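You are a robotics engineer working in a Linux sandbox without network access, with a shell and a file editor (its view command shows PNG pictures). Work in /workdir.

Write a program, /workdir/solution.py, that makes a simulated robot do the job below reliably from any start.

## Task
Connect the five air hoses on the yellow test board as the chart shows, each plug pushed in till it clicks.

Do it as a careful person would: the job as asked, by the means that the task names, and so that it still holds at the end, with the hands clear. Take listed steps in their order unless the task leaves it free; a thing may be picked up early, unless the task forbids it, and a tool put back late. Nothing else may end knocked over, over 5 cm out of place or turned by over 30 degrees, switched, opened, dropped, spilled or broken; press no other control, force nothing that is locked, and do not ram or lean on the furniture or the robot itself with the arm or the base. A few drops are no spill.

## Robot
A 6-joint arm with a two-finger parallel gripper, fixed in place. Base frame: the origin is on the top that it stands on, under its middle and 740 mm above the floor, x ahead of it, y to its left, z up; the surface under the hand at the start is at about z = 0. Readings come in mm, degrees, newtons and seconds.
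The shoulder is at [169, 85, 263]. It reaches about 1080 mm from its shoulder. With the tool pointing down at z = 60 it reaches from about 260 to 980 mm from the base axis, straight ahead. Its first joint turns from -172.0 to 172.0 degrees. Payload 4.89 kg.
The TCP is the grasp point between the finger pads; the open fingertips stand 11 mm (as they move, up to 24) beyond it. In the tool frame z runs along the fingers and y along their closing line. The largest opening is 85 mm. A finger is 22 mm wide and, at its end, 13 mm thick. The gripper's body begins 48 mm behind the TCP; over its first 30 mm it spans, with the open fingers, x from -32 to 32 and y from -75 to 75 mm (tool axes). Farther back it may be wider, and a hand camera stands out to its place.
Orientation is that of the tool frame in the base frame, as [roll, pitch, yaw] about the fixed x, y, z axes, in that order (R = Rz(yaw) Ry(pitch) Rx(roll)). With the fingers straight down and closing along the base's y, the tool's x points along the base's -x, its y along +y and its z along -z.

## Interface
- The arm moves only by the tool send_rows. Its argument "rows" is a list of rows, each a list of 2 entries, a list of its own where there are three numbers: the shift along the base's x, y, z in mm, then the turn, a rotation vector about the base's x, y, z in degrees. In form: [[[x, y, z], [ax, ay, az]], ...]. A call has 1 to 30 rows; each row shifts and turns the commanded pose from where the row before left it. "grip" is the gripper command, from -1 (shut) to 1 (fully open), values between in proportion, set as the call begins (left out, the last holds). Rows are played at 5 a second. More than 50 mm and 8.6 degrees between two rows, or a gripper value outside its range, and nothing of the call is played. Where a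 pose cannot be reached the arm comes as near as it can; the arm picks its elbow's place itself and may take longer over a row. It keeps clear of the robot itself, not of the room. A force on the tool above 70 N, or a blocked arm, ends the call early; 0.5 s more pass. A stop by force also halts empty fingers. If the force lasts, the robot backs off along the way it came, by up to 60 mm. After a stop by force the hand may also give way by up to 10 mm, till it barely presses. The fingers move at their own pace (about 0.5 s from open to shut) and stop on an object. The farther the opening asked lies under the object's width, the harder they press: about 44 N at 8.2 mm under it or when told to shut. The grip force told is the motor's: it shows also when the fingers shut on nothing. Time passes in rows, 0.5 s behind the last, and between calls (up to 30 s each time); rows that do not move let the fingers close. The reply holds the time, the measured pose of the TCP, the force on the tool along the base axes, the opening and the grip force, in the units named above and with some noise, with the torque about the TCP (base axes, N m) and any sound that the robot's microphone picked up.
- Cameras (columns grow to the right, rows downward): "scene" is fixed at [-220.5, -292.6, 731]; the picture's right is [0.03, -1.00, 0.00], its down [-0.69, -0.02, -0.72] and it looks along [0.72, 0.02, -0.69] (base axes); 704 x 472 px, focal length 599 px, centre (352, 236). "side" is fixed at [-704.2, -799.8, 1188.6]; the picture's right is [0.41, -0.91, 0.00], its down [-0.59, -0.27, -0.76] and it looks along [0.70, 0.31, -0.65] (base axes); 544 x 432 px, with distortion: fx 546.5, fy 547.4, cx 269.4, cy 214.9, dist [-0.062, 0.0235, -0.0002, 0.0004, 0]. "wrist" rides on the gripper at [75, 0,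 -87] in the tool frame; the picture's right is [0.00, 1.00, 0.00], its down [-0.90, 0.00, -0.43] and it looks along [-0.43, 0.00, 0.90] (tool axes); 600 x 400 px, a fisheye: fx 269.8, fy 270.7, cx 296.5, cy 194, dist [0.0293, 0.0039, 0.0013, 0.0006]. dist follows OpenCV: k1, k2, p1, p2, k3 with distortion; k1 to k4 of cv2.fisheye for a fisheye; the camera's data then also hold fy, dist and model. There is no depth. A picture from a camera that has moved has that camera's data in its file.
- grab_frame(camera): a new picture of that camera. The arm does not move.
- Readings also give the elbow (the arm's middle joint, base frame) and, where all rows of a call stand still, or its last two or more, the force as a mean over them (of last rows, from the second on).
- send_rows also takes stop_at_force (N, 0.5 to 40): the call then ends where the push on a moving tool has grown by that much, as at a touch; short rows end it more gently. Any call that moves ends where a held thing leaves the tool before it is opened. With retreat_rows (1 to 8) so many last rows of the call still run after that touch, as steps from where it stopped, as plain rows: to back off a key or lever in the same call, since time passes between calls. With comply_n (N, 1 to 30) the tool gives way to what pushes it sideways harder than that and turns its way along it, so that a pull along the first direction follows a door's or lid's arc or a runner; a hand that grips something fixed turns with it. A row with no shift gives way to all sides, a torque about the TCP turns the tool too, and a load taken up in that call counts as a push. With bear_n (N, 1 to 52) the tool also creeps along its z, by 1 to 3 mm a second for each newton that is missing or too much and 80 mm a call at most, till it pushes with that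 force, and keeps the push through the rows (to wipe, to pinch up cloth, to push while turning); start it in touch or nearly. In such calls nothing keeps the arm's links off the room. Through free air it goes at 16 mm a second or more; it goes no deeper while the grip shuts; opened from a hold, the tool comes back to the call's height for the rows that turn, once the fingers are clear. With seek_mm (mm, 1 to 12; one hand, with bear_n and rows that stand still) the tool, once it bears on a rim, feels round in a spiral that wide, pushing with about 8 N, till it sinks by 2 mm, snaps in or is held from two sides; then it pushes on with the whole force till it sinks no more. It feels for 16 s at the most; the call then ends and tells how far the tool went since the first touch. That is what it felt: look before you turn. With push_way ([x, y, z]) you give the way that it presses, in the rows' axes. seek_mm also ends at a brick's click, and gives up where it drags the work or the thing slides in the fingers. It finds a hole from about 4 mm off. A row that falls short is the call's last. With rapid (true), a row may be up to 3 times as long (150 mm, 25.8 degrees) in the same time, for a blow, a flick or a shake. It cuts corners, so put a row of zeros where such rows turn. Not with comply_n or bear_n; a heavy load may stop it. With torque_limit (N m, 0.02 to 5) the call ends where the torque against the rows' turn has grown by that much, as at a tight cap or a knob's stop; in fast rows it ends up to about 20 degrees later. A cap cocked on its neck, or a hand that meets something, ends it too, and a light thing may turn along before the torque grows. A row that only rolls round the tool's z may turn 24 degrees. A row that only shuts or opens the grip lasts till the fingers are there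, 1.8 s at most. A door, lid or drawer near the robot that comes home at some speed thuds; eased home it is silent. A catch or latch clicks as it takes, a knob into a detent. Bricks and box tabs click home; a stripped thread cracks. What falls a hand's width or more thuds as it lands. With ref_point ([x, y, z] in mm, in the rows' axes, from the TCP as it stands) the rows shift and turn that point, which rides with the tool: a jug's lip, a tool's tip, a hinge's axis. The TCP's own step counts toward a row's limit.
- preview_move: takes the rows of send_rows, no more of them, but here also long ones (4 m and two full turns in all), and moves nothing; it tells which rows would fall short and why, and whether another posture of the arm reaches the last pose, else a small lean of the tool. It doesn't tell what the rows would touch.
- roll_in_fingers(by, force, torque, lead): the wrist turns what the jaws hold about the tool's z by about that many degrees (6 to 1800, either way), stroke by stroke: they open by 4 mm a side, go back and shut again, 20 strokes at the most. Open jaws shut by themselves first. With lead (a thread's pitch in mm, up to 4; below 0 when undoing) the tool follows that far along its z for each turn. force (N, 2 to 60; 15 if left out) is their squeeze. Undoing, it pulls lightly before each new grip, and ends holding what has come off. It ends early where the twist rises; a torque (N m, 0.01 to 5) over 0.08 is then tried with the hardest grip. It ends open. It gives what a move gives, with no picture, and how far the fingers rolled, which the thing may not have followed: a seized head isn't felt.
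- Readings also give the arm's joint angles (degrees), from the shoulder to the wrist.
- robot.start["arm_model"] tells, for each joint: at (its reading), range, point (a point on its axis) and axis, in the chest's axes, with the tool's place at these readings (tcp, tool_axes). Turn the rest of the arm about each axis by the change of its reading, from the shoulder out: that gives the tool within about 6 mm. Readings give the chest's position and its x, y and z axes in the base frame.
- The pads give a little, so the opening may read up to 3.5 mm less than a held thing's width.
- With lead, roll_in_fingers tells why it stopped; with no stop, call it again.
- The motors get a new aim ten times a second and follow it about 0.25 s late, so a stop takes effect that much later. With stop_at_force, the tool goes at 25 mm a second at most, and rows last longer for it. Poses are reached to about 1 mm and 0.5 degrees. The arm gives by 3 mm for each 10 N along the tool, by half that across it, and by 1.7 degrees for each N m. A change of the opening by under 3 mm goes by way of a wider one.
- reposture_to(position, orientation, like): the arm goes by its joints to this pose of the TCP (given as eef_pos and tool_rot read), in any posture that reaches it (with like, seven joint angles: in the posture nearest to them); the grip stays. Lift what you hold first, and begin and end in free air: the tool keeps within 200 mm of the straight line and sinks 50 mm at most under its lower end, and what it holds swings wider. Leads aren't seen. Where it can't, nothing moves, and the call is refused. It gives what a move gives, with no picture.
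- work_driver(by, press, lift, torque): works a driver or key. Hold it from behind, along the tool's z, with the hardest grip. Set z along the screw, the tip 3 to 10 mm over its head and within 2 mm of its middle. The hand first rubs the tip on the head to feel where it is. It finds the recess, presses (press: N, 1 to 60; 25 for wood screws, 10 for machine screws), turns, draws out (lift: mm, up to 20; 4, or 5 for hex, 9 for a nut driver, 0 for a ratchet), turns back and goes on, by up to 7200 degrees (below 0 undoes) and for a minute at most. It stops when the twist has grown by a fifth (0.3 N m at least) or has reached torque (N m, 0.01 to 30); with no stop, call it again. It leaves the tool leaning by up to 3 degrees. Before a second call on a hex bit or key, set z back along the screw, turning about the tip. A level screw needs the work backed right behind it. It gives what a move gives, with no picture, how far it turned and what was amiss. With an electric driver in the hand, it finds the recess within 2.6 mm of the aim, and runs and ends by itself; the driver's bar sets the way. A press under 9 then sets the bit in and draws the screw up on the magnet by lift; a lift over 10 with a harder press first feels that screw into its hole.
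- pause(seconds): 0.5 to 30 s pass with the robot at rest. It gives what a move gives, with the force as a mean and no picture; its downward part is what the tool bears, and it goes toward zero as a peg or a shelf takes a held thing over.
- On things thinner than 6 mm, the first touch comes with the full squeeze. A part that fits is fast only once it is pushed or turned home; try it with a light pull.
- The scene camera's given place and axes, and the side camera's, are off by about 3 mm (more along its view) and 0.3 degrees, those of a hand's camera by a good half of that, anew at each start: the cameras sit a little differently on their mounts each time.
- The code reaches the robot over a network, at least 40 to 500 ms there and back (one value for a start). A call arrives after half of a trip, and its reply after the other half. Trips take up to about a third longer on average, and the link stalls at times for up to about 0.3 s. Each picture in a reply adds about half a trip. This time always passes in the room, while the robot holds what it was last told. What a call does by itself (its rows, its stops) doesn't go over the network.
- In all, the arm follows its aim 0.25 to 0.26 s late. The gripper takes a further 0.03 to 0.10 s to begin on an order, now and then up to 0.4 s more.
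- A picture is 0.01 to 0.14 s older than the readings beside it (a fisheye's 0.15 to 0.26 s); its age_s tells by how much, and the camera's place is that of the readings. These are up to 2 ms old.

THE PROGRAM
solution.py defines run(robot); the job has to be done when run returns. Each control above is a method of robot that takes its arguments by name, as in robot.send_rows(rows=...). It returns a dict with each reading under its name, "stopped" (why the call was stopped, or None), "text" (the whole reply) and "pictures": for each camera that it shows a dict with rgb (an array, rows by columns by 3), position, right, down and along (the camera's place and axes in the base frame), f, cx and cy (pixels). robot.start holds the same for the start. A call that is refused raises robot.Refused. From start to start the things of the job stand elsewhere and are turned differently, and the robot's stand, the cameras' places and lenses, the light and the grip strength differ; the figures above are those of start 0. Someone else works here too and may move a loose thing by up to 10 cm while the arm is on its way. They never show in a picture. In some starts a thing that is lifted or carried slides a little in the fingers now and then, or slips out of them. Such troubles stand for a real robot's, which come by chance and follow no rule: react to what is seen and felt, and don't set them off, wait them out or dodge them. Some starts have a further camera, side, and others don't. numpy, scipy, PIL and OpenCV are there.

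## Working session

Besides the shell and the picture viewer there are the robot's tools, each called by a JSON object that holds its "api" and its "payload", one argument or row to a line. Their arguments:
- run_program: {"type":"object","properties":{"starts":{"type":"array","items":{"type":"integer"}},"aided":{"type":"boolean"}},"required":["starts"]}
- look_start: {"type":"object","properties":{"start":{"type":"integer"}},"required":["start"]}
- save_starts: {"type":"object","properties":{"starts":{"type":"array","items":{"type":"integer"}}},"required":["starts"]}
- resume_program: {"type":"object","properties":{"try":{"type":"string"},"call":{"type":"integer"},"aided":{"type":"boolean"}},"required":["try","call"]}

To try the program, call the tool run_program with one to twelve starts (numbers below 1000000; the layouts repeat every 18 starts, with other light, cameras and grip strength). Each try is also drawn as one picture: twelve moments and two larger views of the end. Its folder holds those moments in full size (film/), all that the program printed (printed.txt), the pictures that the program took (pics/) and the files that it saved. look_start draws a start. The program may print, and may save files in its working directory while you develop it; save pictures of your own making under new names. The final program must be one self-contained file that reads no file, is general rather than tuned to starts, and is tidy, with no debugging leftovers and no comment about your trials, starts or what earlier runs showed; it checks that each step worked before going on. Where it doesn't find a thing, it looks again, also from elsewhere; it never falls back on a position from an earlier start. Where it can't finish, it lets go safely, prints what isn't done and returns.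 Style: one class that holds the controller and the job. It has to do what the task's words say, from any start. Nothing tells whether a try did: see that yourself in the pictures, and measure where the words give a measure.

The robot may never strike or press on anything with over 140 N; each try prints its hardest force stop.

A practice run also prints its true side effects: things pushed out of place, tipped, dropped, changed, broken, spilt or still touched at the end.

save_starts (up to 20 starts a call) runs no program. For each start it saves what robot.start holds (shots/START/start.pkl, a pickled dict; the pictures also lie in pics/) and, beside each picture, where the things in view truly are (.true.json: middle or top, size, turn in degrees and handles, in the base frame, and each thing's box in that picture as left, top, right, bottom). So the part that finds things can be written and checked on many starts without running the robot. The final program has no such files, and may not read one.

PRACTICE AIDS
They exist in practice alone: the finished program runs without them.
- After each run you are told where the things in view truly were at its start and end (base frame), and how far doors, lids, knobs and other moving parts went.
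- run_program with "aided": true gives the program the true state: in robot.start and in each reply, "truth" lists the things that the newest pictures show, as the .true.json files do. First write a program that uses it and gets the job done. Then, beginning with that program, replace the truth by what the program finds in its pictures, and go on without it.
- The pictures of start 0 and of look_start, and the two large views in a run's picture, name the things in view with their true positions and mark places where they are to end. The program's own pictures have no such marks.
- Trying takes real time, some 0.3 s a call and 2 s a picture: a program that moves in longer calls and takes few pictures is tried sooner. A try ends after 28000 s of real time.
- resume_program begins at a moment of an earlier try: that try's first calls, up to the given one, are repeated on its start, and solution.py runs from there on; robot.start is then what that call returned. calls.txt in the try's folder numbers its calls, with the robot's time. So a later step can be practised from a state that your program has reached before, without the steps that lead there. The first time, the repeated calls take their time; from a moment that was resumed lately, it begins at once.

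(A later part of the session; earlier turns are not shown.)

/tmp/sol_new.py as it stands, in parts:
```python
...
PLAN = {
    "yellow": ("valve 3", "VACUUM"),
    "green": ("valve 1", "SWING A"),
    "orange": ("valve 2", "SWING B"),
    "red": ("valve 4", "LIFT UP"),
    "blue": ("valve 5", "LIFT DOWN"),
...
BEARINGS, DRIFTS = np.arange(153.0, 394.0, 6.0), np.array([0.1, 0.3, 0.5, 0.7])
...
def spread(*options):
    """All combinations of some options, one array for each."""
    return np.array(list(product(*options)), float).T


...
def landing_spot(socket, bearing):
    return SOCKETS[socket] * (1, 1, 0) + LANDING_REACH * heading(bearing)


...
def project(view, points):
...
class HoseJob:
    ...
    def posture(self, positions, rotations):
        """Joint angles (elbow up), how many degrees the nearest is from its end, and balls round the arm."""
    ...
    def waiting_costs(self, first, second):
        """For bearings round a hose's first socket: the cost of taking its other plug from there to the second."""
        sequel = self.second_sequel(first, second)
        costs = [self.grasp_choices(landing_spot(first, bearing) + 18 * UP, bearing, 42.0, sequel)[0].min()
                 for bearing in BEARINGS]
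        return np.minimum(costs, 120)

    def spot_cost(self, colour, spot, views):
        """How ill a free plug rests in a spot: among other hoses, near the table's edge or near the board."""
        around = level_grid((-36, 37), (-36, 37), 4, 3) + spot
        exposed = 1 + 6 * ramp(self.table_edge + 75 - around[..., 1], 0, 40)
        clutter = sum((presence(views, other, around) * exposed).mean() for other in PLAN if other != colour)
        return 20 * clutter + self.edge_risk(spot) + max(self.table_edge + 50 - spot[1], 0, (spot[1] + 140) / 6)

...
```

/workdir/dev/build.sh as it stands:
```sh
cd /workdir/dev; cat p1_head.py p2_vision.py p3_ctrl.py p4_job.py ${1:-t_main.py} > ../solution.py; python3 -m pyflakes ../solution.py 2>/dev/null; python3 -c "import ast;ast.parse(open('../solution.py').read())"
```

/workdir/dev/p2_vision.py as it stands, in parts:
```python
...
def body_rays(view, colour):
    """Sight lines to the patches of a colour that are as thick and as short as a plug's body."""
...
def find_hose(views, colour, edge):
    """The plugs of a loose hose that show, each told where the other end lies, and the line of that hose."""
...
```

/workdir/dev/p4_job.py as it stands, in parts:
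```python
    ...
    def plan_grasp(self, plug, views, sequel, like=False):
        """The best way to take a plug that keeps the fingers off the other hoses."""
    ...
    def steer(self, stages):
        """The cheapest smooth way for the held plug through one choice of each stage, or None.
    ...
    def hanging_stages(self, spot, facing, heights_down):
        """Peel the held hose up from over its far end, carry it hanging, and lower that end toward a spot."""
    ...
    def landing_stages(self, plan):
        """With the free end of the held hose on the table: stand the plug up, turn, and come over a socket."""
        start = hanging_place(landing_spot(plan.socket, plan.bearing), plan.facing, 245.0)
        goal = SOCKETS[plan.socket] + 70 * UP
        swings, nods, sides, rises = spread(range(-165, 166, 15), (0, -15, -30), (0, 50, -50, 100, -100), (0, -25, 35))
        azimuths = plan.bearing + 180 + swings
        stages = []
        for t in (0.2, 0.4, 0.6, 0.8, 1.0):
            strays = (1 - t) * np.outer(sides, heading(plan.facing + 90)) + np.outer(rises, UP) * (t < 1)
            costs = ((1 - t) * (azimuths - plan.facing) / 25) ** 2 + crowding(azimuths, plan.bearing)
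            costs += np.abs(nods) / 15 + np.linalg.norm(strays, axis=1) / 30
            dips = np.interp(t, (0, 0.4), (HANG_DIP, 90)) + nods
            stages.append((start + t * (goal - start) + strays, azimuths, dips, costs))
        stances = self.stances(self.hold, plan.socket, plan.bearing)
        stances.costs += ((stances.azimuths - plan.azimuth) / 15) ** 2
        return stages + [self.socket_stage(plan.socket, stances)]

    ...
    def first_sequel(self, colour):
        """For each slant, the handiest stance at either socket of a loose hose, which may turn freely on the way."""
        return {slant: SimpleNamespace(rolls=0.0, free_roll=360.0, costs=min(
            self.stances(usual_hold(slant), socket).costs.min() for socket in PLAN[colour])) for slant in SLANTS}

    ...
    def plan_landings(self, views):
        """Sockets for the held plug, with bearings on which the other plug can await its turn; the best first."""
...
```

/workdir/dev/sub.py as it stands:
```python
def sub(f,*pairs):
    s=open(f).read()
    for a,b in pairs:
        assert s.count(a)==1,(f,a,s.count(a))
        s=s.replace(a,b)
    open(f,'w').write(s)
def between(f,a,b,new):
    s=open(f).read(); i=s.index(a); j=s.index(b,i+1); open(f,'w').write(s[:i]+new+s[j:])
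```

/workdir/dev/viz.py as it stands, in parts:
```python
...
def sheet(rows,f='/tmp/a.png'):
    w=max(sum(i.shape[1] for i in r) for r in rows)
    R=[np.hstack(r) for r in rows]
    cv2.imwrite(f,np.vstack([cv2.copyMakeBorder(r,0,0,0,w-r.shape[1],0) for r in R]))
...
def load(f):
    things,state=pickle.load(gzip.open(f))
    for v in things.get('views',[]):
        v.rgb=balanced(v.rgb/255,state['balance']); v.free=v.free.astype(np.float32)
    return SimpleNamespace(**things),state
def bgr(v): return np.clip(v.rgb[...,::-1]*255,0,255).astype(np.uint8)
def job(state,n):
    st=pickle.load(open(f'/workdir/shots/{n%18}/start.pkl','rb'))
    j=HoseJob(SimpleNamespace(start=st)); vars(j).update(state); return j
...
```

```bash
cd /workdir/runs; grep -v "^\[[0-9]*\]  plug" 028_start63/log.txt | cut -c1-220 | awk -F'[][]' '$2>660 && $2<1160' | head -90
```

```text
[673] grasp 8.76 {}
[680] hold 14.5 34.9 [-4.68, -0.0, 21.84] 48.9
[680] landing 82.94 valve 2 325.0 19.68
[680] steer 49.31 [0, 0, 0, 0, 15, 30, 45, 60, 75, 105, 120, 150, 160, 175, 190, 220, 235, 235, 250, 255] 24.08
[718] feel 1 True 0.42
[718] lean 0.69 1.0 49.59
[722] push True 1.05 [-0.22, 0.07] [0.5, 0.1, -0.5] []
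[727] seek  it sank and bears again, or is h 11.79 [-0.47, -0.72] ['snap']
[729] press True 11.75 [1.1, 0.6, 0.6] ['snap']
[736] landed [11.19, 15.98, 18.0] 348.55 272.19
[765] grasp 50.0 {'yellow': 5}
[773] hold 14.3 34.9 [-0.59, -0.0, 23.16] 49.33
[773] steer 52.05 [298, 277, 267, 256, 246, 245, 244, 244, 250] 28.03
[798] feel 1 True 8.05
[798] lean 13.17 0.0 49.33
[806] feel 1 True -0.15
[806] lean -0.24 0.0 49.33
[811] push True 1.66 [-0.21, 1.11] [-0.2, -0.7, -0.3] []
[822] seek  it sank and bears again, or is h 4.84 [-2.22, -0.62] []
[826] MISHAP0 rock SWING B 0 5.0 [] None
[830] MISHAP0 rock SWING B 0 5.25 [] None
[831] press True 5.79 [0.2, 0.3, 0.2] []
[831] MISHAP0 no click SWING B
[843] feel 1 True -0.58
[843] lean -5.95 0.0 49.33
[848] push True 0.58 [0.16, 1.43] [0.6, 3.8, 0.8] []
[853] seek  it sank and bears again, or is h 3.16 [-0.49, 1.11] []
[857] MISHAP0 rock SWING B 8 4.17 [] None
[861] MISHAP0 rock SWING B 5 4.16 [] None
[863] press True 4.22 [0.4, 0.7, 1.8] []
[863] MISHAP0 no click SWING B
[875] feel 1 True 0.04
[875] lean 10.07 0.0 49.33
[879] push True 0.91 [0.13, 1.07] [0.8, 1.8, 0.1] []
[886] seek  it sank and bears again, or is h 4.27 [0.12, 0.59] []
[890] MISHAP0 rock SWING B 10 4.7 [] None
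[894] MISHAP0 rock SWING B 7 4.69 [] None
[896] press True 4.75 [-0.2, 0.0, 2.1] []
[896] MISHAP0 no click SWING B
[908] feel 1 True -0.86
[908] lean -6.41 0.0 49.33
[912] push True 1.2 [-0.09, 1.33] [0.4, 0.4, 0.8] []
[923] seek  it sank and bears again, or is h 4.04 [-0.79, 0.21] []
[927] MISHAP0 rock SWING B 5 5.77 [] None
[930] MISHAP0 rock SWING B 1 6.0 [] None
[932] press True 5.96 [0.1, -0.4, 0.3] []
[932] MISHAP0 no click SWING B
[935] MISHAP RuntimeError('the plug did not click into SWING B')
[937] steer 16.52 [239, 245, 252, 258, 264, 270, 277, 293, 299, 299, 299] 32.08
[937] put down 309.0
[957] landed [-5.89, 27.72, 18.0] 312.07 240.1
[966] dear 192.23 63.96 {}
[966] MISHAP0 sweep orange 312.07 327.0 -13.5 1.0 48.0 0.0 0.0
[991] landed [17.65, 96.49, 18.0] 348.72 244.62
[1012] grasp 36.97 {'yellow': 16}
[1019] hold 14.6 34.6 [-0.62, -0.0, 22.24] 49.11
[1019] steer 53.1 [288, 277, 267, 256, 246, 235, 234, 244, 255] 28.94
[1041] feel 1 True -2.43
[1041] lean -3.97 1.0 45.13
[1046] push True 3.0 [-0.4, 0.2] [0.5, 0.0, -3.2] []
[1050] seek  it sank and bears again, or is h 10.86 [-0.96, -1.18] ['snap']
[1051] press True 10.86 [0.4, -0.3, 2.0] ['snap']
[1065] grasps blue[104, -67, 7]=infy blue[-274, -73, 7]=11
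[1065] moves   b-274=11 b-274a=44 b104=inf b104a=inf
[1065] CHOSE blue  
[1080] grasp 10.84 {}
[1087] hold 14.2 34.7 [-4.87, -0.0, 21.43] 41.9
[1087] landing 74.56 valve 5 235.0 -22.0
[1087] steer 111.56 [180, 180, 165, 150, 135, 120, 105, 90, 75, 75, 75, 60, 55, 55, 85, 130, 190, 265, 295, 300] 45.1
[1131] feel 1 True 0.72
[1131] lean 1.18 1.0 43.08
[1135] push True -0.47 [-0.29, -0.39] [-0.5, -0.1, -0.2] []
[1143] seek  it sank and bears again, or is h 9.5 [-0.4, -0.68] ['snap']
[1146] press True 10.28 [-0.6, -0.2, -0.1] ['snap']
[1154] MISHAP0 free end not at once 0
```

```bash
cd /workdir/runs; grep -v "^\[[0-9]*\]  plug" 028_start72/log.txt | cut -c1-220 | awk -F'[][]' '$2>330 && $2<720' | head -90
```

```text
[339] grasps green[-224, -32, 17]=3 green[143, -117, 7]=10 orange[249, -203, 7]=2 orange[-129, -227, 7]=22b blue[176, -197, 7]=24o blue[-202, -203, 7]=2
[339] moves   b-202=6 g-224=6 g143=13 b176=28 o249a=37 b-202a=37
[339] CHOSE blue  
[372] grasp 2.04 {}
[379] hold 14.2 24.4 [-4.28, 0.0, 20.66] 41.6
[379] landing 76.81 valve 5 215.0 -13.52
[379] steer 110.25 [165, 165, 165, 165, 150, 135, 120, 105, 90, 75, 60, 45, 35, 35, 65, 110, 170, 245, 290, 300] 33.09
[422] feel 1 True -0.92
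[422] lean -1.5 1.0 40.1
[426] push True 2.85 [-0.17, 0.47] [0.2, 0.8, -0.9] []
[430] seek  it sank and bears again, or is h 11.0 [0.73, -0.64] ['snap']
[432] press True 10.88 [-0.3, 0.2, 0.6] ['snap']
[440] MISHAP0 free end not at once 0
[451] MISHAP0 replug blue
[451] grip seated valve 5 0.0 1.05 42.0 295.0
[461] hold 14.4 24.7 [2.53, 0.0, 21.53] 41.9
[464] landing 90.19 LIFT DOWN 285.0 50.0
[464] steer 85.42 [300, 285, 285, 270, 255, 225, 195, 180, 180, 180, 165, 165, 135, 120, 120, 135, 150, 180, 210, 240] 30.67
[508] feel 1 True 0.5
[508] lean 0.81 1.0 42.71
[512] push True 1.4 [0.64, -0.53] [1.8, 0.4, -1.0] []
[516] seek  it sank and bears again, or is h 12.26 [0.7, -0.78] ['snap']
[518] press True 12.19 [-0.2, 0.6, 1.1] ['snap']
[526] landed [21.97, 24.29, 18.0] 341.5 276.42
[535] dear inf 28.12 {}
[535] MISHAP0 sweep blue 341.5 309.0 -11.5 1.0 48.0 40.0 20.0
[569] MISHAP0 free end not at once 0
[579] MISHAP0 replug blue
[579] grip seated LIFT DOWN 0.0 6.94 42.0 260.0
[590] hold 13.7 24.6 [-0.17, 0.0, 21.97] 42.0
[592] landing 101.77 valve 5 315.0 48.75
[592] steer 72.87 [225, 195, 180, 165, 165, 165, 165, 165, 165, 165, 165, 165, 165, 165, 180, 195, 225, 240, 255, 265] 25.23
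[626] feel 1 True 0.36
[626] lean 0.59 1.0 42.59
[630] push True 1.32 [0.24, -0.38] [1.2, -0.1, -0.6] []
[634] seek  it sank and bears again, or is h 11.19 [0.49, -1.07] ['snap']
[636] press True 11.16 [0.4, 0.3, 1.0] ['snap']
[648] landed [27.32, -17.11, 18.0] 360.04 291.75
[668] grasp 18.68 {}
[675] hold 20.2 24.4 [-1.16, -0.0, 22.01] 41.79
[675] steer 9.08 [322, 324, 316, 317, 309, 301, 293, 295, 300] 5.7
[691] feel 1 True 3.16
[691] lean 5.18 1.0 46.96
[696] push True 4.3 [-0.72, -0.71] [0.1, -0.9, -2.1] []
[699] seek  it sank and bears again, or is h 11.33 [-0.08, -1.01] ['snap']
[702] press True 11.38 [0.0, 0.5, 0.1] ['snap']
[714] grasps green[-224, -32, 17]=3 green[143, -117, 7]=10 orange[-129, -228, 7]=2 orange[249, -204, 7]=2
[714] moves   g-224=4 g143=11 o-129a=36 o249a=36 g-224a=37 g143a=44
[714] CHOSE green  
```

```bash
cd /workdir/dev; ls ../runs/028_start72/*.pkl | tr '\n' ' '; cat > o48.py <<'E'
from viz import *
rows=[]
for f in sys.argv[1:]:
    T,s=load(glob.glob('../runs/'+f+'*')[0])
    c=getattr(T,'colour','blue')
    P=[((np.array(t['centre'])-s['origin'])@s['axes']) for t in s['truth'] if t['name']==c+' hose plug']
    print(f,P,[len(body_rays(v,c)) for v in T.views],s['landings'][c])
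    ims=[bgr(v).copy() for v in T.views]
    for v,im in zip(T.views,ims):
        for p in P: cv2.circle(im,tuple(int(x) for x in project(v,p)),14,(255,0,255),1)
    rows+=ims
rows=rows+[0*rows[0]]*(-len(rows)%3)
sheet([rows[i:i+3] for i in range(0,len(rows),3)])
E
python3 o48.py 028_start72/k0440_landed 028_start72/k0451_survey 028_start72/k0569_landed 028_start73/k0775_landed 028_start81/k0809_landed  028_start63/k1154_landed
```

```text
../runs/028_start72/k0034_survey.pkl ../runs/028_start72/k0066_take.pkl ../runs/028_start72/k0099_hold.pkl ../runs/028_start72/k0128_landed.pkl ../runs/028_start72/k0139_take.pkl ../runs/028_start72/k0154_hold.pkl ../runs/028_start72/k0186_survey.pkl ../runs/028_start72/k0212_take.pkl ../runs/028_start72/k0246_hold.pkl ../runs/028_start72/k0277_landed.pkl ../runs/028_start72/k0287_take.pkl ../runs/028_start72/k0307_hold.pkl ../runs/028_start72/k0339_survey.pkl ../runs/028_start72/k0372_take.pkl ../runs/028_start72/k0414_hold.pkl ../runs/028_start72/k0440_landed.pkl ../runs/028_start72/k0451_survey.pkl ../runs/028_start72/k0498_hold.pkl ../runs/028_start72/k0526_landed.pkl ../runs/028_start72/k0535_dear.pkl ../runs/028_start72/k0569_landed.pkl ../runs/028_start72/k0579_survey.pkl ../runs/028_start72/k0617_hold.pkl ../runs/028_start72/k0648_landed.pkl ../runs/028_start72/k0668_take.pkl ../runs/028_start72/k0682_hold.pkl ../runs/028_start72/k0714_survey.pkl ../runs/028_start72/k0739_take.pkl ../runs/028_start72/k0770_hold.pkl ../runs/028_start72/k0796_landed.pkl ../runs/028_start72/k0818_take.pkl ../runs/028_start72/k0838_hold.pkl ../runs/028_start72/k0879_survey.pkl ../runs/028_start72/k0897_take.pkl ../runs/028_start72/k0928_hold.pkl ../runs/028_start72/k0954_landed.pkl ../runs/028_start72/k0983_take.pkl ../runs/028_start72/k1003_hold.pkl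 ../runs/028_start72/k1040_inspect.pkl 028_start72/k0440_landed [array([80.4 , -0.58, 60.81]), array([339.4 ,  48.42,  15.81])] [2] 201.48026551503173
028_start72/k0451_survey [array([80.4 , -0.58, 60.81]), array([339.4 ,  48.42,  15.81])] [2, 5, 8, 5] 201.48026551503173
028_start72/k0569_landed [array([275.4 ,  58.42,  66.81]), array([562.4 , 126.42,  12.81])] [1] 309.0
028_start73/k0775_landed [array([345.76,  45.8 ,  14.81]), array([79.78,  0.66, 60.81])] [0] 213.0
028_start81/k0809_landed [array([80.23, -1.08, 61.22]), array([345.25,  33.74,  15.22])] [0] 215.0
028_start63/k1154_landed [array([79.48, -0.35, 61.14]), array([345.5 ,  42.58,  15.14])] [0] 213.0
```

View /tmp/a.png

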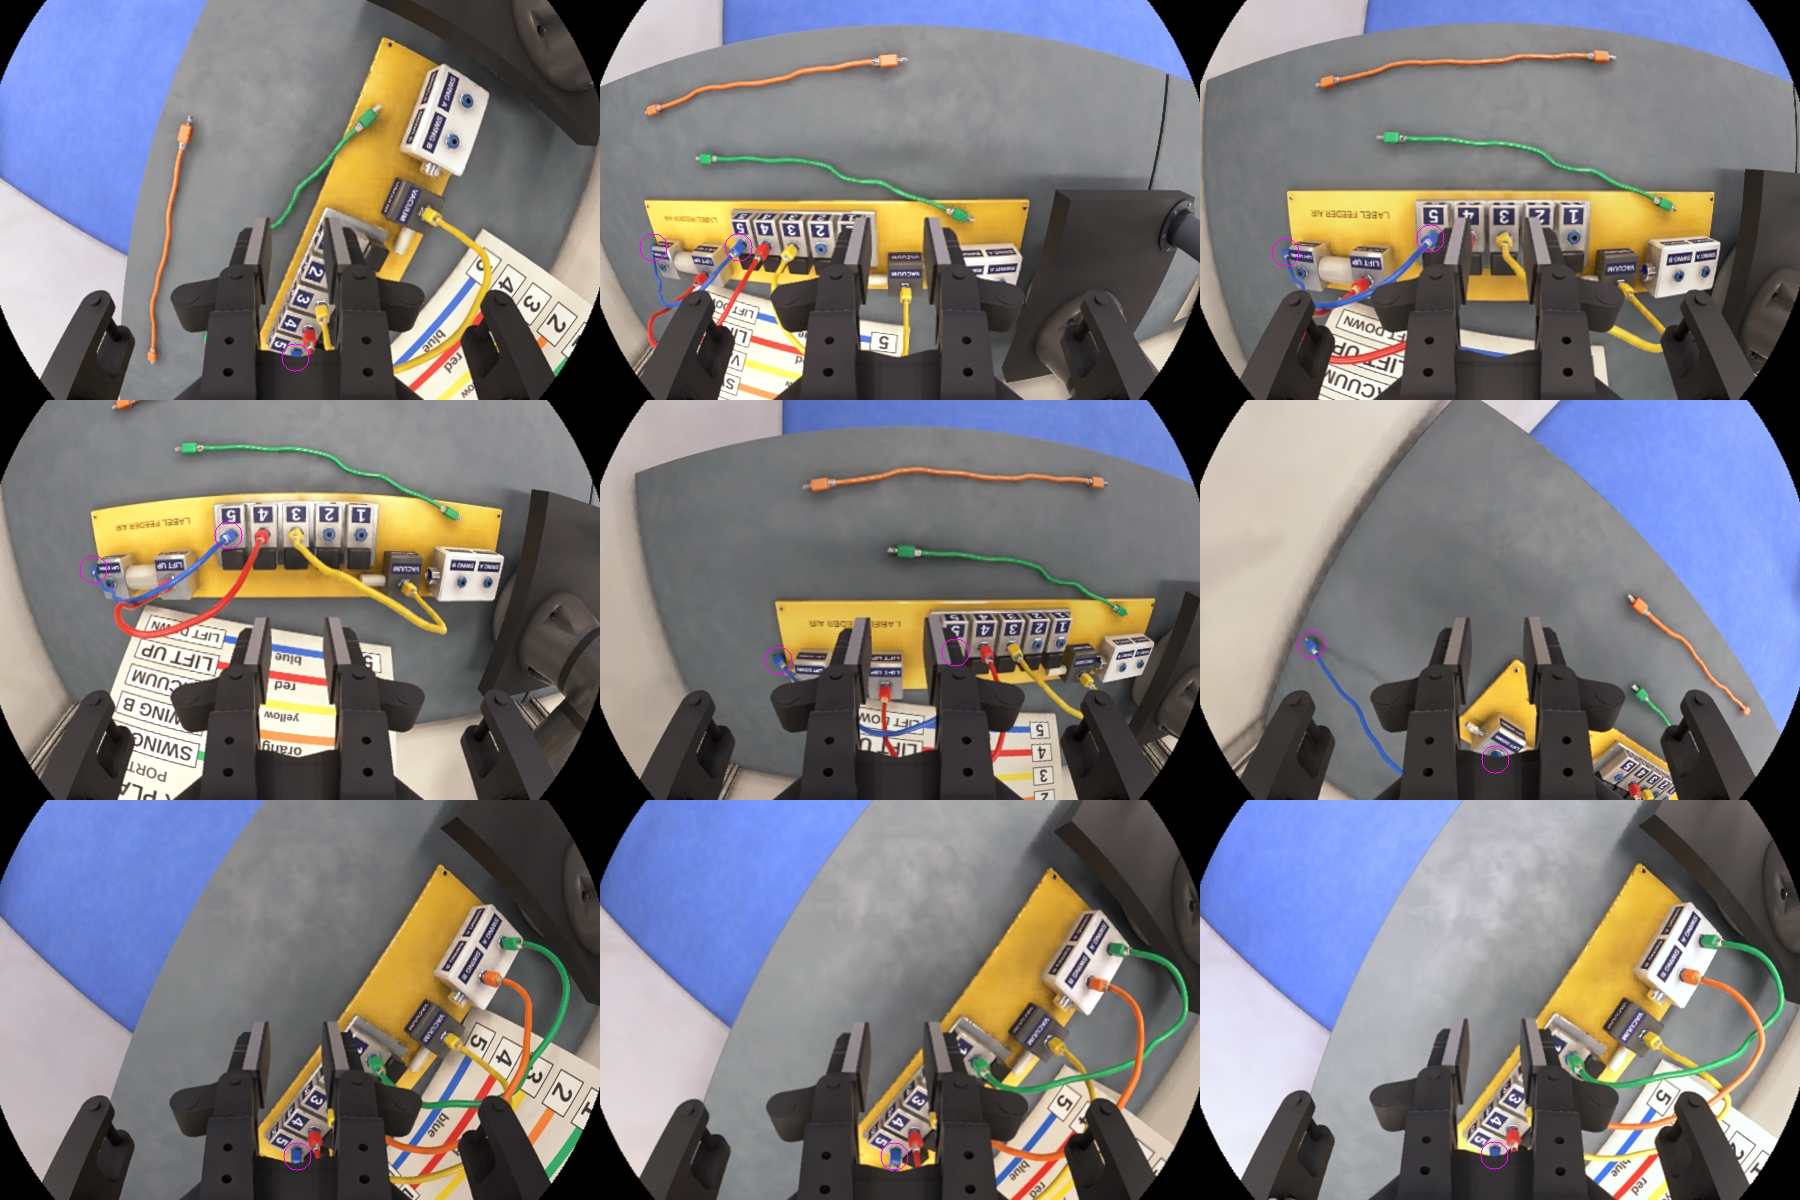

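```bash
cd /workdir/dev; cat > o49.py <<'E'
import re,glob,numpy as np,sys
wrap=lambda a:(a+180)%360-180
n=0
for f in sorted(glob.glob(f'../runs/{sys.argv[1]}_*/log.txt')):
    L=open(f).read().split('\n')
    for i,l in enumerate(L):
        m=re.match(r'\[(\d+)\] landing ([\d.-]+) (.*) ([\d.]+) ([\d.-]+)$',l)
        if m and ' steer ' in L[i+1] and 'fails' not in L[i+1] and not L[i+1].endswith('inf'):
            az=np.array(eval(re.search(r'\[[\d, ]{20,}\]',L[i+1]).group(0)))
            b=float(m[4]); net=wrap(np.diff(az[13:])).sum()+wrap(az[13]-b-180)
            nxt=[x for x in L[i+2:i+30] if ' landed ' in x or 'free end' in x or 'MISHAP ' in x][:1]
            n+=1
            got=re.search(r'\] ([\d.]+) [\d.]+$',nxt[0]) if nxt else None
            off=float(got[1])-b-float(m[5]) if got else None
            if abs(net)>170 or off is None or abs(off)>35: print(f[8:-8],m[1],m[2],m[3],b,m[5],'net',net,'off',off and round(off),nxt[0][:70] if nxt and off is None else '')
print(n)
E
python3 o49.py "02[1-8]"
```

```text
021_start14 726 32.3 valve 1 315.0 6.0 net 15.0 off None [779] MISHAP RuntimeError('a move ended early (the arm fell short)')
021_start8 1540 124.48 valve 1 325.0 19.18 net 95.0 off None [1594] MISHAP0 free end not at once 0
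021_start8 1619 160.64 valve 1 235.0 38.0 net 175.0 off None [1686] MISHAP0 free end not at once 0
021_start8 1991 124.63 SWING A 305.0 26.03 net 170.0 off None [2058] MISHAP0 free end not at once 0
021_start8 2085 201.67 valve 1 235.0 38.0 net 175.0 off 57 
021_start8 2411 164.48 SWING A 305.0 26.03 net 170.0 off None [2470] MISHAP0 free end not at once 0
021_start9 667 77.85 valve 5 225.0 -18.0 net 255.0 off None [735] MISHAP0 free end not at once 0
024_start27 867 62.56 valve 5 235.0 -20.0 net 240.0 off None [928] MISHAP0 free end not at once 0
024_start32 719 66.84 valve 2 325.0 19.68 net 110.0 off None [772] MISHAP0 free end not at once 2
025_start18 950 74.44 valve 5 235.0 -22.0 net 245.0 off None [1015] MISHAP0 free end not at once 0
025_start19 896 73.0 valve 5 235.0 -22.0 net 245.0 off None [958] MISHAP0 free end not at once 0
025_start28 142 30.31 valve 4 305.0 10.0 net 30.0 off None [197] MISHAP RuntimeError('a move ended early (the arm fell short)')
025_start50 1214 19.84 valve 3 335.0 0.0 net 5.0 off None [1268] MISHAP0 free end not at once 0
025_start50 1291 39.58 valve 3 225.0 44.0 net 110.0 off -52 
025_start51 732 68.41 valve 2 325.0 19.68 net 110.0 off None [784] MISHAP0 free end not at once 2
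026_start50 272 8.94 valve 4 305.0 14.0 net 35.0 off None [324] MISHAP0 free end not at once 2
026_start50 585 84.53 valve 5 325.0 42.88 net 115.0 off None [636] MISHAP0 free end not at once 2
026_start56 304 20.76 valve 3 305.0 14.0 net 35.0 off None [355] MISHAP RuntimeError('a move ended early (the arm fell short)')
026_start58 425 18.54 valve 3 305.0 25.27 net 65.0 off -44 
026_start61 405 23.92 valve 4 225.0 -14.0 net -35.0 off None [416] MISHAP RuntimeError('a move ended early (stopped in row 2: the h
026_start63 886 62.99 valve 5 235.0 -20.0 net 240.0 off None [952] MISHAP0 free end not at once 0
026_start65 843 62.87 valve 2 325.0 19.56 net 110.0 off None [894] MISHAP0 free end not at once 2
026_start66 742 53.67 valve 2 325.0 19.68 net 110.0 off None [805] MISHAP0 free end not at once 2
026_start69 774 68.19 valve 2 325.0 19.81 net 115.0 off None [828] MISHAP0 free end not at once 2
028_start63 1087 74.56 valve 5 235.0 -22.0 net 245.0 off None [1154] MISHAP0 free end not at once 0
028_start72 379 76.81 valve 5 215.0 -13.52 net 265.0 off None [440] MISHAP0 free end not at once 0
028_start73 717 75.17 valve 5 235.0 -22.0 net 245.0 off None [775] MISHAP0 free end not at once 0
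028_start74 140 9.02 valve 4 305.0 14.0 net 35.0 off None [152] MISHAP RuntimeError('a move ended early (stopped in row 9: the h
028_start81 746 63.88 valve 5 235.0 -20.0 net 240.0 off None [809] MISHAP0 free end not at once 0
028_start87 755 60.94 valve 2 325.0 19.56 net 110.0 off None [814] MISHAP0 free end not at once 2
243
```

```bash
cd /workdir/dev; cp p4_job.py old_p4_job_i.py; python3 - <<'E'
from sub import *
sub('p4_job.py',
('''        swings, nods, sides, rises = spread(range(-165, 166, 15), (0, -15, -30), (0, 50, -50, 100, -100), (0, -25, 35))
        azimuths = plan.bearing + 180 + swings
''','''        swings, nods, sides, rises = spread(range(-60, 166, 15), (0, -15, -30), (0, 50, -50, 100, -100), (0, -25, 35))
        azimuths = plan.bearing + 180 + np.copysign(1, wrap(plan.azimuth - plan.bearing - 180)) * swings
'''),
('''        """With the free end of the held hose on the table: stand the plug up, turn, and come over a socket."""''',
'''        """With the held hose's free end on the table: stand the plug up, turn the short way, and come over a socket."""'''))
E
sh build.sh
cat > o50.py <<'E'
from viz import *
import re,os
for a in sys.argv[1:]:
    run,t=a.split(':'); t=int(t)
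    fs=[f for f in sorted(glob.glob(f'../runs/{run}/k*')) if int(f.split('/k')[1][:4])<=t]
    S,_=load([f for f in fs if 'survey' in f][-1]); T,s=load([f for f in fs if 'take' in f][-1])
    j=job(s,int(run.split('start')[1])); j.note=lambda *a:print('   ',*[np.round(x,1) if isinstance(x,float) else x for x in a])
    c=T.plug.colour
    g=j.plan_grasp(T.plug,T.views,j.first_sequel(c),like=True)
    p,r=g.pose
    j.reading={**j.reading,'eef_pos':j.origin+j.axes@p,'tool_rot':Rotation.from_matrix(j.axes@r).as_euler('xyz',degrees=True)}
    pl,line=find_hose(S.views,c,j.table_edge); far=min(pl,key=lambda q:np.linalg.norm(q.centre-g.centre)).far_end
    j.hold=SimpleNamespace(colour=c,place=(g.centre-p)@r*(1,0,1),far_end=far,least=9,slant=np.degrees(np.arctan2(g.axis@r[:,0],g.axis@r[:,2]))); j.opening=14
    print(a,c)
    for plan in j.plan_landings(S.views)[:6]:
        print(' ',{k:(round(float(v),1) if not isinstance(v,str) else v) for k,v in vars(plan).items()})
        spot=landing_spot(plan.socket,plan.bearing)
        way=j.steer(j.hanging_stages(spot,plan.facing,(300.0,245.0))+j.landing_stages(plan))
        if way: print('    rolls',j.posture(np.array([p for p,_ in way]),np.array([r for _,r in way]))[0][:,5].round()); break
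E
python3 o50.py 028_start72:379 028_start63:1087 028_start73:717 028_start81:746 2>&1 | cut -c1-250
```

```text
028_start72:379 blue
  {'cost': 76.5, 'socket': 'valve 5', 'bearing': 215.0, 'facing': 395.0, 'rest': 201.5, 'azimuth': 360.0}
    steer 212.1 [165, 165, 165, 150, 150, 135, 120, 105, 90, 75, 60, 45, 35, 35, 35, 35, 35, 20, 350, 360] 241.4
    rolls [-43. -33. -33. -32. -16. -13.   4.  21.  38.  54.  69.  83.  95. 104. 113. 119. 124. 125. 140. 169. 163.]
028_start63:1087 blue
  {'cost': 74.7, 'socket': 'valve 5', 'bearing': 235.0, 'facing': 415.0, 'rest': 213.0, 'azimuth': 360.0}
    steer 209.3 [180, 180, 165, 150, 135, 120, 105, 90, 75, 75, 75, 60, 55, 40, 40, 25, 10, 340, 355, 360] 226.8
    rolls [-32. -43. -45. -31. -14.  10.  31.  47.  61.  74.  70.  66.  83.  84.  99. 113. 133. 147. 171. 166. 163.]
028_start73:717 blue
  {'cost': 74.9, 'socket': 'valve 5', 'bearing': 235.0, 'facing': 415.0, 'rest': 213.0, 'azimuth': 360.0}
    steer 224.0 [0, 0, 0, 0, 0, 0, 0, 0, 0, 0, 15, 30, 40, 40, 40, 25, 10, 340, 355, 360] 224.2
    rolls [140. 127. 125. 123. 123. 124. 126. 128. 130. 132. 134. 123. 112.  98.  98. 113. 133. 147. 171. 166. 163.]
028_start81:746 blue
  {'cost': 63.4, 'socket': 'valve 5', 'bearing': 235.0, 'facing': 415.0, 'rest': 215.0, 'azimuth': 365.0}
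    steer 197.3 [180, 180, 165, 165, 150, 135, 105, 90, 75, 75, 60, 60, 55, 40, 40, 25, 25, 355, 355, 350] 229.3
    rolls [-45. -49. -51. -34. -26.  -1.  17.  50.  65.  78.  74.  91.  87.  87. 102. 117. 137. 138. 162. 168. 171.]
```

```bash
cd /workdir/dev; cat > o51.py <<'E'
import re,glob,numpy as np,sys
R=[]
for f in sorted(glob.glob(f'../runs/{sys.argv[1]}_*/log.txt')):
    L=open(f).read().split('\n')
    for i,l in enumerate(L):
        m=re.match(r'\[(\d+)\] landing ([\d.-]+) (.*) ([\d.]+) ([\d.-]+)$',l)
        if m:
            s=re.match(r'\[\d+\] steer ([\d.]+) \[.*\] (\S+)$',L[i+1])
            R.append((float(m[2]),float(s[1]) if s else np.inf,float(s[2]) if s else np.inf,f[8:-8],m[1],m[3],m[4]))
A=np.array([r[:3] for r in R]); ok=np.isfinite(A).all(1)
print(len(A),ok.sum(),np.percentile(A[ok],[10,50,75,90,97,100],axis=0))
for r in R:
    if r[1]>115 or r[2]>75: print(r)
E
python3 o51.py "02[4-8]"
```

```text
201 200 [[  9.577   25.71    15.9   ]
 [ 48.36    40.495   18.89  ]
 [ 66.1225  49.8025  25.4475]
 [ 81.012   71.938   30.598 ]
 [ 83.7438 111.6707  56.9926]
 [101.77   137.95    65.23  ]]
(62.56, 137.9, 33.1, '024_start27', '867', 'valve 5', '235.0')
(74.44, 115.25, 38.23, '025_start18', '950', 'valve 5', '235.0')
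(73.0, 124.64, 37.29, '025_start19', '896', 'valve 5', '235.0')
(62.99, 137.92, 32.75, '026_start63', '886', 'valve 5', '235.0')
(75.17, 124.78, 38.01, '028_start73', '717', 'valve 5', '235.0')
(63.88, 137.95, 33.88, '028_start81', '746', 'valve 5', '235.0')
(11.2, inf, inf, '028_start87', '222', 'valve 4', '215.0')
```

```bash
cd /workdir/dev; sed -i 's/\[:6\]:/[:12]:/; s/if way: print(.*/pass/' o50.py; python3 o50.py 028_start72:379 028_start63:1087 028_start73:717 028_start81:746 2>&1 | cut -c1-250 | sed -E "s/'//g; s/\[[0-9, ]{30,}([0-9, ]{38})\]/[..\1]/" | paste -sd' ' | sed -E 's/ +\{/\n{/g; s/ +/ /g; s/ 028/\n028/g'
```

```text
028_start72:379 blue
{cost: 76.5, socket: valve 5, bearing: 215.0, facing: 395.0, rest: 201.5, azimuth: 360.0} steer 212.1 [.., 45, 35, 35, 35, 35, 35, 20, 350, 360] 241.4
{cost: 78.4, socket: valve 5, bearing: 225.0, facing: 405.0, rest: 207.0, azimuth: 360.0} steer 218.9 [..45, 45, 45, 30, 15, 360, 345, 360, 360] 225.2
{cost: 85.8, socket: valve 5, bearing: 235.0, facing: 415.0, rest: 213.0, azimuth: 360.0} steer 214.7 [.. 60, 55, 40, 40, 25, 10, 340, 355, 360] 226.0
{cost: 86.4, socket: valve 5, bearing: 205.0, facing: 385.0, rest: 196.2, azimuth: 360.0} steer 213.7 [.. 30, 25, 25, 25, 25, 10, 340, 355, 360] 247.1
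{cost: 91.6, socket: LIFT DOWN, bearing: 285.0, facing: 480.0, rest: 335.0, azimuth: 230.0} steer 58.5 [..120, 120, 120, 135, 150, 180, 210, 240] 23.4
{cost: 92.4, socket: LIFT DOWN, bearing: 295.0, facing: 490.0, rest: 341.0, azimuth: 230.0} steer 50.4 [..130, 130, 130, 145, 160, 190, 220, 240] 19.2
{cost: 95.1, socket: LIFT DOWN, bearing: 275.0, facing: 470.0, rest: 327.0, azimuth: 225.0} steer 65.9 [..110, 110, 110, 125, 140, 170, 200, 240] 23.4
{cost: 95.5, socket: LIFT DOWN, bearing: 305.0, facing: 485.0, rest: 347.0, azimuth: 230.0} steer 47.2 [..140, 140, 140, 155, 185, 215, 230, 240] 19.7
{cost: 95.8, socket: valve 5, bearing: 325.0, facing: 520.0, rest: 367.9, azimuth: 260.0} steer 42.4 [..160, 160, 175, 190, 220, 235, 250, 260] 27.5
{cost: 99.4, socket: valve 5, bearing: 315.0, facing: 525.0, rest: 362.6, azimuth: 260.0} steer 50.2 [..165, 165, 180, 195, 225, 240, 255, 260] 23.9
{cost: 103.4, socket: LIFT DOWN, bearing: 265.0, facing: 475.0, rest: 323.0, azimuth: 230.0} steer 71.1 [..115, 115, 115, 130, 145, 175, 205, 235] 33.3
{cost: 103.8, socket: valve 5, bearing: 335.0, facing: 530.0, rest: 373.1, azimuth: 260.0} steer 38.4 [..170, 170, 185, 215, 230, 245, 260, 265] 26.8
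028_start63:1087 blue
{cost: 74.7, socket: valve 5, bearing: 235.0, facing: 415.0, rest: 213.0, azimuth: 360.0} steer 209.3 [.. 60, 55, 40, 40, 25, 10, 340, 355, 360] 226.8
{cost: 76.4, socket: valve 5, bearing: 225.0, facing: 405.0, rest: 207.0, azimuth: 360.0} steer 213.1 [..45, 45, 45, 30, 15, 360, 345, 360, 360] 226.8
{cost: 80.5, socket: valve 5, bearing: 215.0, facing: 395.0, rest: 201.5, azimuth: 360.0} steer 211.9 [.., 30, 35, 35, 35, 35, 35, 20, 350, 360] 243.7
{cost: 92.8, socket: valve 5, bearing: 205.0, facing: 385.0, rest: 196.2, azimuth: 360.0} steer 213.0 [.. 30, 25, 25, 25, 25, 10, 340, 355, 360] 248.2
{cost: 94.1, socket: valve 5, bearing: 325.0, facing: 520.0, rest: 367.9, azimuth: 260.0} steer 39.8 [..160, 160, 175, 190, 220, 235, 250, 260] 32.2
{cost: 95.0, socket: valve 5, bearing: 315.0, facing: 525.0, rest: 362.6, azimuth: 260.0} steer 43.5 [..165, 165, 180, 195, 225, 240, 255, 260] 28.5
{cost: 95.3, socket: LIFT DOWN, bearing: 285.0, facing: 480.0, rest: 335.0, azimuth: 230.0} steer 51.7 [..135, 120, 120, 135, 150, 180, 210, 240] 26.0
{cost: 96.2, socket: LIFT DOWN, bearing: 295.0, facing: 490.0, rest: 341.0, azimuth: 230.0} steer 45.8 [..130, 130, 130, 145, 160, 190, 220, 240] 23.9
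{cost: 97.9, socket: valve 5, bearing: 305.0, facing: 515.0, rest: 357.4, azimuth: 260.0} steer 50.3 [..155, 155, 170, 185, 215, 230, 245, 260] 30.8
{cost: 98.9, socket: LIFT DOWN, bearing: 275.0, facing: 470.0, rest: 327.0, azimuth: 225.0} steer 59.3 [..125, 110, 110, 125, 140, 170, 200, 240] 27.2
{cost: 100.1, socket: LIFT DOWN, bearing: 305.0, facing: 485.0, rest: 347.0, azimuth: 230.0} steer 45.9 [..140, 140, 140, 155, 185, 215, 230, 240] 24.4
{cost: 101.8, socket: valve 5, bearing: 335.0, facing: 530.0, rest: 373.1, azimuth: 260.0} steer 36.5 [..170, 170, 185, 215, 230, 245, 260, 265] 29.6
028_start73:717 blue
{cost: 74.9, socket: valve 5, bearing: 235.0, facing: 415.0, rest: 213.0, azimuth: 360.0} steer 224.0 [.. 30, 40, 40, 40, 25, 10, 340, 355, 360] 224.2
{cost: 76.5, socket: valve 5, bearing: 225.0, facing: 405.0, rest: 207.0, azimuth: 360.0} steer 215.9 [..45, 45, 45, 30, 15, 360, 345, 345, 360] 190.0
{cost: 80.4, socket: valve 5, bearing: 215.0, facing: 395.0, rest: 201.5, azimuth: 360.0} steer 220.2 [.., 30, 35, 35, 35, 35, 35, 20, 350, 360] 238.7
{cost: 92.8, socket: valve 5, bearing: 205.0, facing: 385.0, rest: 196.2, azimuth: 360.0} steer 220.5 [.. 15, 25, 25, 25, 25, 10, 340, 355, 360] 243.5
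{cost: 95.7, socket: valve 5, bearing: 325.0, facing: 520.0, rest: 367.9, azimuth: 260.0} steer 60.2 [..160, 160, 175, 190, 220, 235, 250, 260] 30.8
{cost: 95.9, socket: LIFT DOWN, bearing: 285.0, facing: 480.0, rest: 335.0, azimuth: 230.0} steer 73.3 [..120, 120, 120, 135, 150, 180, 210, 240] 24.0
{cost: 96.7, socket: valve 5, bearing: 315.0, facing: 525.0, rest: 362.6, azimuth: 260.0} steer 68.3 [..165, 165, 180, 195, 225, 240, 255, 260] 27.2
{cost: 96.7, socket: LIFT DOWN, bearing: 295.0, facing: 490.0, rest: 341.0, azimuth: 230.0} steer 67.0 [..130, 130, 130, 145, 160, 190, 220, 240] 21.0
{cost: 99.6, socket: LIFT DOWN, bearing: 275.0, facing: 470.0, rest: 327.0, azimuth: 225.0} steer 79.6 [..110, 110, 110, 125, 140, 170, 200, 240] 25.2
{cost: 99.6, socket: valve 5, bearing: 305.0, facing: 515.0, rest: 357.4, azimuth: 260.0} steer 75.6 [..155, 155, 170, 185, 215, 230, 245, 260] 30.1
{cost: 100.5, socket: LIFT DOWN, bearing: 305.0, facing: 485.0, rest: 347.0, azimuth: 230.0} steer 64.4 [..125, 125, 140, 155, 185, 215, 230, 240] 21.2
{cost: 102.7, socket: LIFT DOWN, bearing: 265.0, facing: 505.0, rest: 222.5, azimuth: 315.0} steer fails at 20 20
028_start81:746 blue
{cost: 63.4, socket: valve 5, bearing: 235.0, facing: 415.0, rest: 215.0, azimuth: 365.0} steer 197.3 [.. 60, 55, 40, 40, 25, 25, 355, 355, 350] 229.3
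{cost: 64.3, socket: valve 5, bearing: 225.0, facing: 405.0, rest: 209.0, azimuth: 365.0} steer 194.9 [..45, 45, 30, 30, 15, 360, 345, 360, 350] 190.6
{cost: 68.6, socket: valve 5, bearing: 215.0, facing: 395.0, rest: 203.0, azimuth: 365.0} steer 193.2 [.., 30, 35, 35, 20, 20, 5, 350, 350, 350] 202.0
{cost: 81.3, socket: valve 5, bearing: 205.0, facing: 385.0, rest: 197.4, azimuth: 365.0} steer 193.3 [..30, 25, 25, 25, 10, 355, 340, 355, 350] 207.3
{cost: 90.3, socket: valve 5, bearing: 315.0, facing: 525.0, rest: 361.5, azimuth: 255.0} steer 42.6 [..165, 165, 180, 195, 210, 225, 240, 255] 28.7
{cost: 91.1, socket: valve 5, bearing: 325.0, facing: 520.0, rest: 366.8, azimuth: 255.0} steer 40.2 [..160, 160, 175, 205, 220, 235, 250, 255] 27.5
{cost: 92.6, socket: valve 5, bearing: 305.0, facing: 515.0, rest: 356.2, azimuth: 255.0} steer 49.4 [..155, 155, 170, 200, 215, 230, 245, 255] 27.1
{cost: 99.3, socket: valve 5, bearing: 335.0, facing: 530.0, rest: 372.0, azimuth: 255.0} steer 37.5 [..170, 170, 185, 215, 230, 245, 260, 265] 26.3
{cost: 102.7, socket: LIFT DOWN, bearing: 295.0, facing: 490.0, rest: 345.0, azimuth: 240.0} steer 47.3 [..130, 130, 145, 160, 175, 205, 220, 240] 21.2
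{cost: 103.8, socket: LIFT DOWN, bearing: 285.0, facing: 495.0, rest: 339.0, azimuth: 240.0} steer 50.2 [..135, 135, 150, 165, 180, 195, 225, 240] 19.3
{cost: 104.7, socket: LIFT DOWN, bearing: 305.0, facing: 500.0, rest: 351.0, azimuth: 240.0} steer 42.9 [..140, 140, 155, 170, 185, 215, 230, 240] 20.1
{cost: 108.5, socket: LIFT DOWN, bearing: 275.0, facing: 515.0, rest: 225.5, azimuth: 305.0} steer fails at 20 20
```

```bash
cd /workdir/runs; for f in 02[1-8]_*/log.txt; do grep -A4 "MISHAP0 sweep" $f | grep -v "  plug" | cut -c1-75 | tr '\n' '|' | sed "s/--|/\n   /g" | sed "s|^\[|$f [|" ; grep -q "MISHAP0 sweep" $f && echo; done | sed -E 's/MISHAP0 //g; s/landed \[[^]]*\]/landed/g; s/hold[^|]*\|//; s/steer[^|]*\|//' | cut -c1-200; grep -h " landing .*LIFT DOWN" 02[1-8]_*/log.txt | wc -l;  grep " landing .*LIFT DOWN" 02[1-8]_*/log.txt | cut -c1-100
```

```text
021_start8/log.txt [1054] sweep green 319.48 303.0 -13.5 1.0 48.0 0.0 0.0|[1078] landed 308.62 230.4|[1097] dear 167.28 67.37 {}|[1097] sweep green 308.62 321.0 -13.5 1.0 48.0 0.0 0.0|[1125] landed 33
   [1319] sweep green 338.06 321.0 -13.5 1.0 48.0 260.0 0.0|[1344] landed 328.83 227.15|[1354] dear 146.13 55.37 {}|[1354] sweep green 328.83 315.0 -13.5 1.0 48.0 0.0 0.0|[1379] landed 318.13 230.52|[
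   [1806] sweep green 338.02 321.0 -13.5 1.0 48.0 260.0 0.0|[1828] landed 333.11 221.22|[1847] not seen green|[1852] dear 191.34 55.37 {'orange': 9}|[1852] sweep green 333.11 321.0 -13.5 1.0 48.0 40.0
   [2192] sweep green 330.46 315.0 -11.5 1.0 48.0 260.0 -20.0|[2213] landed 328.98 230.25|[2222] dear 143.07 55.37 {}|[2222] sweep green 328.98 315.0 -13.5 1.0 48.0 0.0 0.0|[2248] landed 318.98 237.5|
025_start45/log.txt [676] sweep green 322.75 339.0 -13.5 1.0 48.0 260.0 0.0|[708] landed 329.35 252.08|[717] dear 224.06 69.42 {'orange': 4}|[717] sweep green 329.35 315.0 -1.61 1.0 34.0 340.0 -20.0|[
025_start50/log.txt [566] sweep yellow 323.51 309.0 -13.5 1.0 48.0 20.0 0.0|[591] landed 290.63 272.05|[606] not seen yellow|
026_start58/log.txt [488] sweep yellow 286.06 327.0 -13.5 1.0 48.0 20.0 0.0|[512] landed 332.71 289.72|[532] grasp 0.49 {}|[539] 
026_start63/log.txt [765] sweep orange 348.59 315.0 -6.83 1.0 34.0 80.0 20.0|[788] landed 312.99 270.41|[808] grasp 29.96 {}|[815] 
   [979] sweep blue 370.49 321.0 -0.56 3.0 34.0 280.0 0.0|[1006] landed 360.82 270.59|[1034] grasp 10.84 {}|[1041] 
026_start65/log.txt [962] sweep orange 351.76 321.0 6.52 1.0 34.0 260.0 -20.0|[987] free end not at once 3|[1015] not seen orange|[1022] dear inf inf {}|
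026_start67/log.txt [647] sweep red 230.01 213.0 -13.4 1.0 48.0 140.0 0.0|[668] landed 220.22 268.94|[690] grasp 32.15 {'blue': 103}|
028_start63/log.txt [966] sweep orange 312.07 327.0 -13.5 1.0 48.0 0.0 0.0|[991] landed 348.72 244.62|[1012] grasp 36.97 {'yellow': 16}|[1019] 
028_start72/log.txt [535] sweep blue 341.5 309.0 -11.5 1.0 48.0 40.0 20.0|[569] free end not at once 0|[579] replug blue|[579] grip seated LIFT DOWN 0.0 6.94 42.0 260.0|[590] 
028_start73/log.txt [455] sweep orange 336.71 321.0 -13.5 1.0 48.0 0.0 0.0|[472] landed 319.28 271.7|[492] grasp 26.55 {'blue': 1}|[498] 
028_start82/log.txt [152] sweep red 193.59 213.0 -11.42 1.0 48.0 100.0 0.0|[173] landed 195.63 276.87|[185] grasp 12.76 {'green': 5}|[192] 
1
028_start72/log.txt:[464] landing 90.19 LIFT DOWN 285.0 50.0
```

```bash
cd /workdir/dev; cat > o52.py <<'E'
from viz import *
for a in sys.argv[1:]:
    run,t=a.split(':'); t=int(t)
    fs=[f for f in sorted(glob.glob(f'../runs/{run}/k*')) if int(f.split('/k')[1][:4])<=t]
    T,s=load([f for f in fs if 'take' in f][-1]); j=job(s,int(run.split('start')[1])); c=T.plug.colour
    print(a,c); print('         ',' '.join(f'{b:3.0f}' for b in BEARINGS))
    for f,g in (PLAN[c],PLAN[c][::-1]):
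        print(f'{f:9}',' '.join(f'{b:3.0f}' for b in j.waiting_costs(f,g)))
        print(f'{"spot":9}',' '.join(f'{j.spot_cost(c,b,[]):3.0f}' for b in landing_spot(f,BEARINGS)))
E
python3 o52.py 028_start72:379 028_start63:1087 028_start81:746 028_start63:680 028_start87:755 028_start82:760
```

```text
028_start72:379 blue
          153 159 165 171 177 183 189 195 201 207 213 219 225 231 237 243 249 255 261 267 273 279 285 291 297 303 309 315 321 327 333 339 345 351 357 363 369 375 381 387 393
valve 5   120 120 120 120  61  11   4   2   1   0   0   0   0   0   0   0   0   0   0   0   0   0   0   0   0   0   2   2   4   7   9  12  18  21  38  38  30 120 120 120 120
spot       43  39  35  30  26  21  16  12   8   3   0   0   1   2   2  16  28  37  43  46  46  43  37  28  16   2   2   1   0   0   3   8  12  16  21  26  30  35  39  43  47
LIFT DOWN 120 120 120 120 120 120 120 120 120  28   6   1   1   1   1   1   1   1   1   1   1   1   1   1   1   1   1   1   2   5  10  28 120 120 120 120 120 120 120 120 120
spot       53  49  45  40  35  31  26  22  17  13   9   5   2   0   0   0   1   1   1   2   2   1   1   1   0   0   0   2   5   9  13  17  22  26  31  35  40  45  49  53  57
028_start63:1087 blue
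          153 159 165 171 177 183 189 195 201 207 213 219 225 231 237 243 249 255 261 267 273 279 285 291 297 303 309 315 321 327 333 339 345 351 357 363 369 375 381 387 393
valve 5   120 120 120 120 120  72  28   3   1   0   0   0   0   0   0   0   0   0   0   0   0   0   0   0   0   0   2   2   4   7   9  12  18  21  38  38  30 120 120 120 120
spot       43  39  35  30  26  21  16  12   8   3   0   0   1   1   2  13  25  34  40  43  43  40  34  25  13   2   1   1   0   0   3   8  12  16  21  26  30  35  39  43  47
LIFT DOWN 120 120 120 120 120 120 120 120 120  28   6   1   1   1   1   1   1   1   1   1   1   1   1   1   1   1   1   1   2   5  10 120 120 120 120 120 120 120 120 120 120
spot       53  49  45  40  35  31  26  22  17  13   9   5   2   0   0   0   1   1   1   1   1   1   1   1   0   0   0   2   5   9  13  17  22  26  31  35  40  45  49  53  57
028_start81:746 blue
          153 159 165 171 177 183 189 195 201 207 213 219 225 231 237 243 249 255 261 267 273 279 285 291 297 303 309 315 321 327 333 339 345 351 357 363 369 375 381 387 393
valve 5   120 120 120 120 120  72  28   3   1   0   0   0   0   0   0   0   0   0   0   0   0   0   0   0   0   0   2   2   4   7   9  12  18  21  38  37  30 120 120 120 120
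spot       43  39  35  30  26  21  16  12   8   3   0   0   1   1   2  13  25  34  40  43  43  40  34  25  13   2   1   1   0   0   3   8  12  16  21  26  30  35  39  43  47
LIFT DOWN 120 120 120 120 120 120 120 120 120  28   6   1   1   1   1   1   1   1   1   1   1   1   1   1   1   1   1   1   2   5  10 120 120 120 120 120 120 120 120 120 120
spot       53  49  45  40  35  31  26  22  17  13   9   5   2   0   0   0   1   1   1   1   1   1   1   1   0   0   0   2   5   9  13  17  22  26  31  35  40  45  49  53  57
028_start63:680 orange
          153 159 165 171 177 183 189 195 201 207 213 219 225 231 237 243 249 255 261 267 273 279 285 291 297 303 309 315 321 327 333 339 345 351 357 363 369 375 381 387 393
valve 2   120 120 120 120 120 120 120 120 120  76  30  24  23  23  23  23  23  23  23  23  23  23  23  23  25  25  26  29  31  33  36  42  46 120 120 120 120 120 120 120 120
spot       43  39  35  30  26  21  16  12   8   3   0   0   1   1   2  13  25  34  40  43  43  40  34  25  13   2   1   1   0   0   3   8  12  16  21  26  30  35  39  43  47
SWING B   120 120 120 120 120 120 120 120 120 120 120 120 120 120 120  14   9   8   7   7   7   9  10  12  13  14  16  18  22  25  36 120 120 120 120 120 120 120 120 120 120
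spot       53  49  45  40  35  31  26  22  17  13   9   5   2   0   0   0   1   1   1   1   1   1   1   1   0   0   0   2   5   9  13  17  22  26  31  35  40  45  49  53  57
028_start87:755 orange
          153 159 165 171 177 183 189 195 201 207 213 219 225 231 237 243 249 255 261 267 273 279 285 291 297 303 309 315 321 327 333 339 345 351 357 363 369 375 381 387 393
valve 2   120 120 120 120 120 120 120 120 120 120 120  95  37  27  24  24  24  24  24  24  24  24  24  24  24  24  24  24  26  26  27  29  32  36  43 120 120 120 120 120 120
spot       43  39  35  30  26  21  16  12   8   3   0   0   1   2   2  16  28  37  43  46  46  43  37  28  16   2   2   1   0   0   3   8  12  16  21  26  30  35  39  43  47
SWING B   120 120 120 120 120 120 120 120 120 120 120 120 120 120 120 120 120 120  35  13  10   7   5   5   5   5   5   6   7  10  30 120 120 120 120 120 120 120 120 120 120
spot       53  49  45  40  35  31  26  22  17  13   9   5   2   0   0   0   1   1   1   2   2   1   1   1   0   0   0   2   5   9  13  17  22  26  31  35  40  45  49  53  57
028_start82:760 orange
          153 159 165 171 177 183 189 195 201 207 213 219 225 231 237 243 249 255 261 267 273 279 285 291 297 303 309 315 321 327 333 339 345 351 357 363 369 375 381 387 393
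valve 2   120 120 120 120 120  23  17  14  14  14  14  14  14  14  14  14  14  14  14  14  14  14  14  14  14  14  14  16  16  18  27  28  31  44 120 120 120 120 120 120 120
spot       43  39  35  30  26  21  16  12   8   3   0   0   1   2   2  16  28  37  43  46  46  43  37  28  16   2   2   1   0   0   3   8  12  16  21  26  30  35  39  43  47
SWING B   120 120 120 120 120  19  16 120  21  14  13  11   9   7   5   5   5   5   5   5   5   5   5   5   5   5   5   5   5   8  30 120 120 120 120 120 120 120 120 120 120
spot       53  49  45  40  35  31  26  22  17  13   9   5   2   0   0   0   1   1   1   2   2   1   1   1   0   0   0   2   5   9  13  17  22  26  31  35  40  45  49  53  57
```

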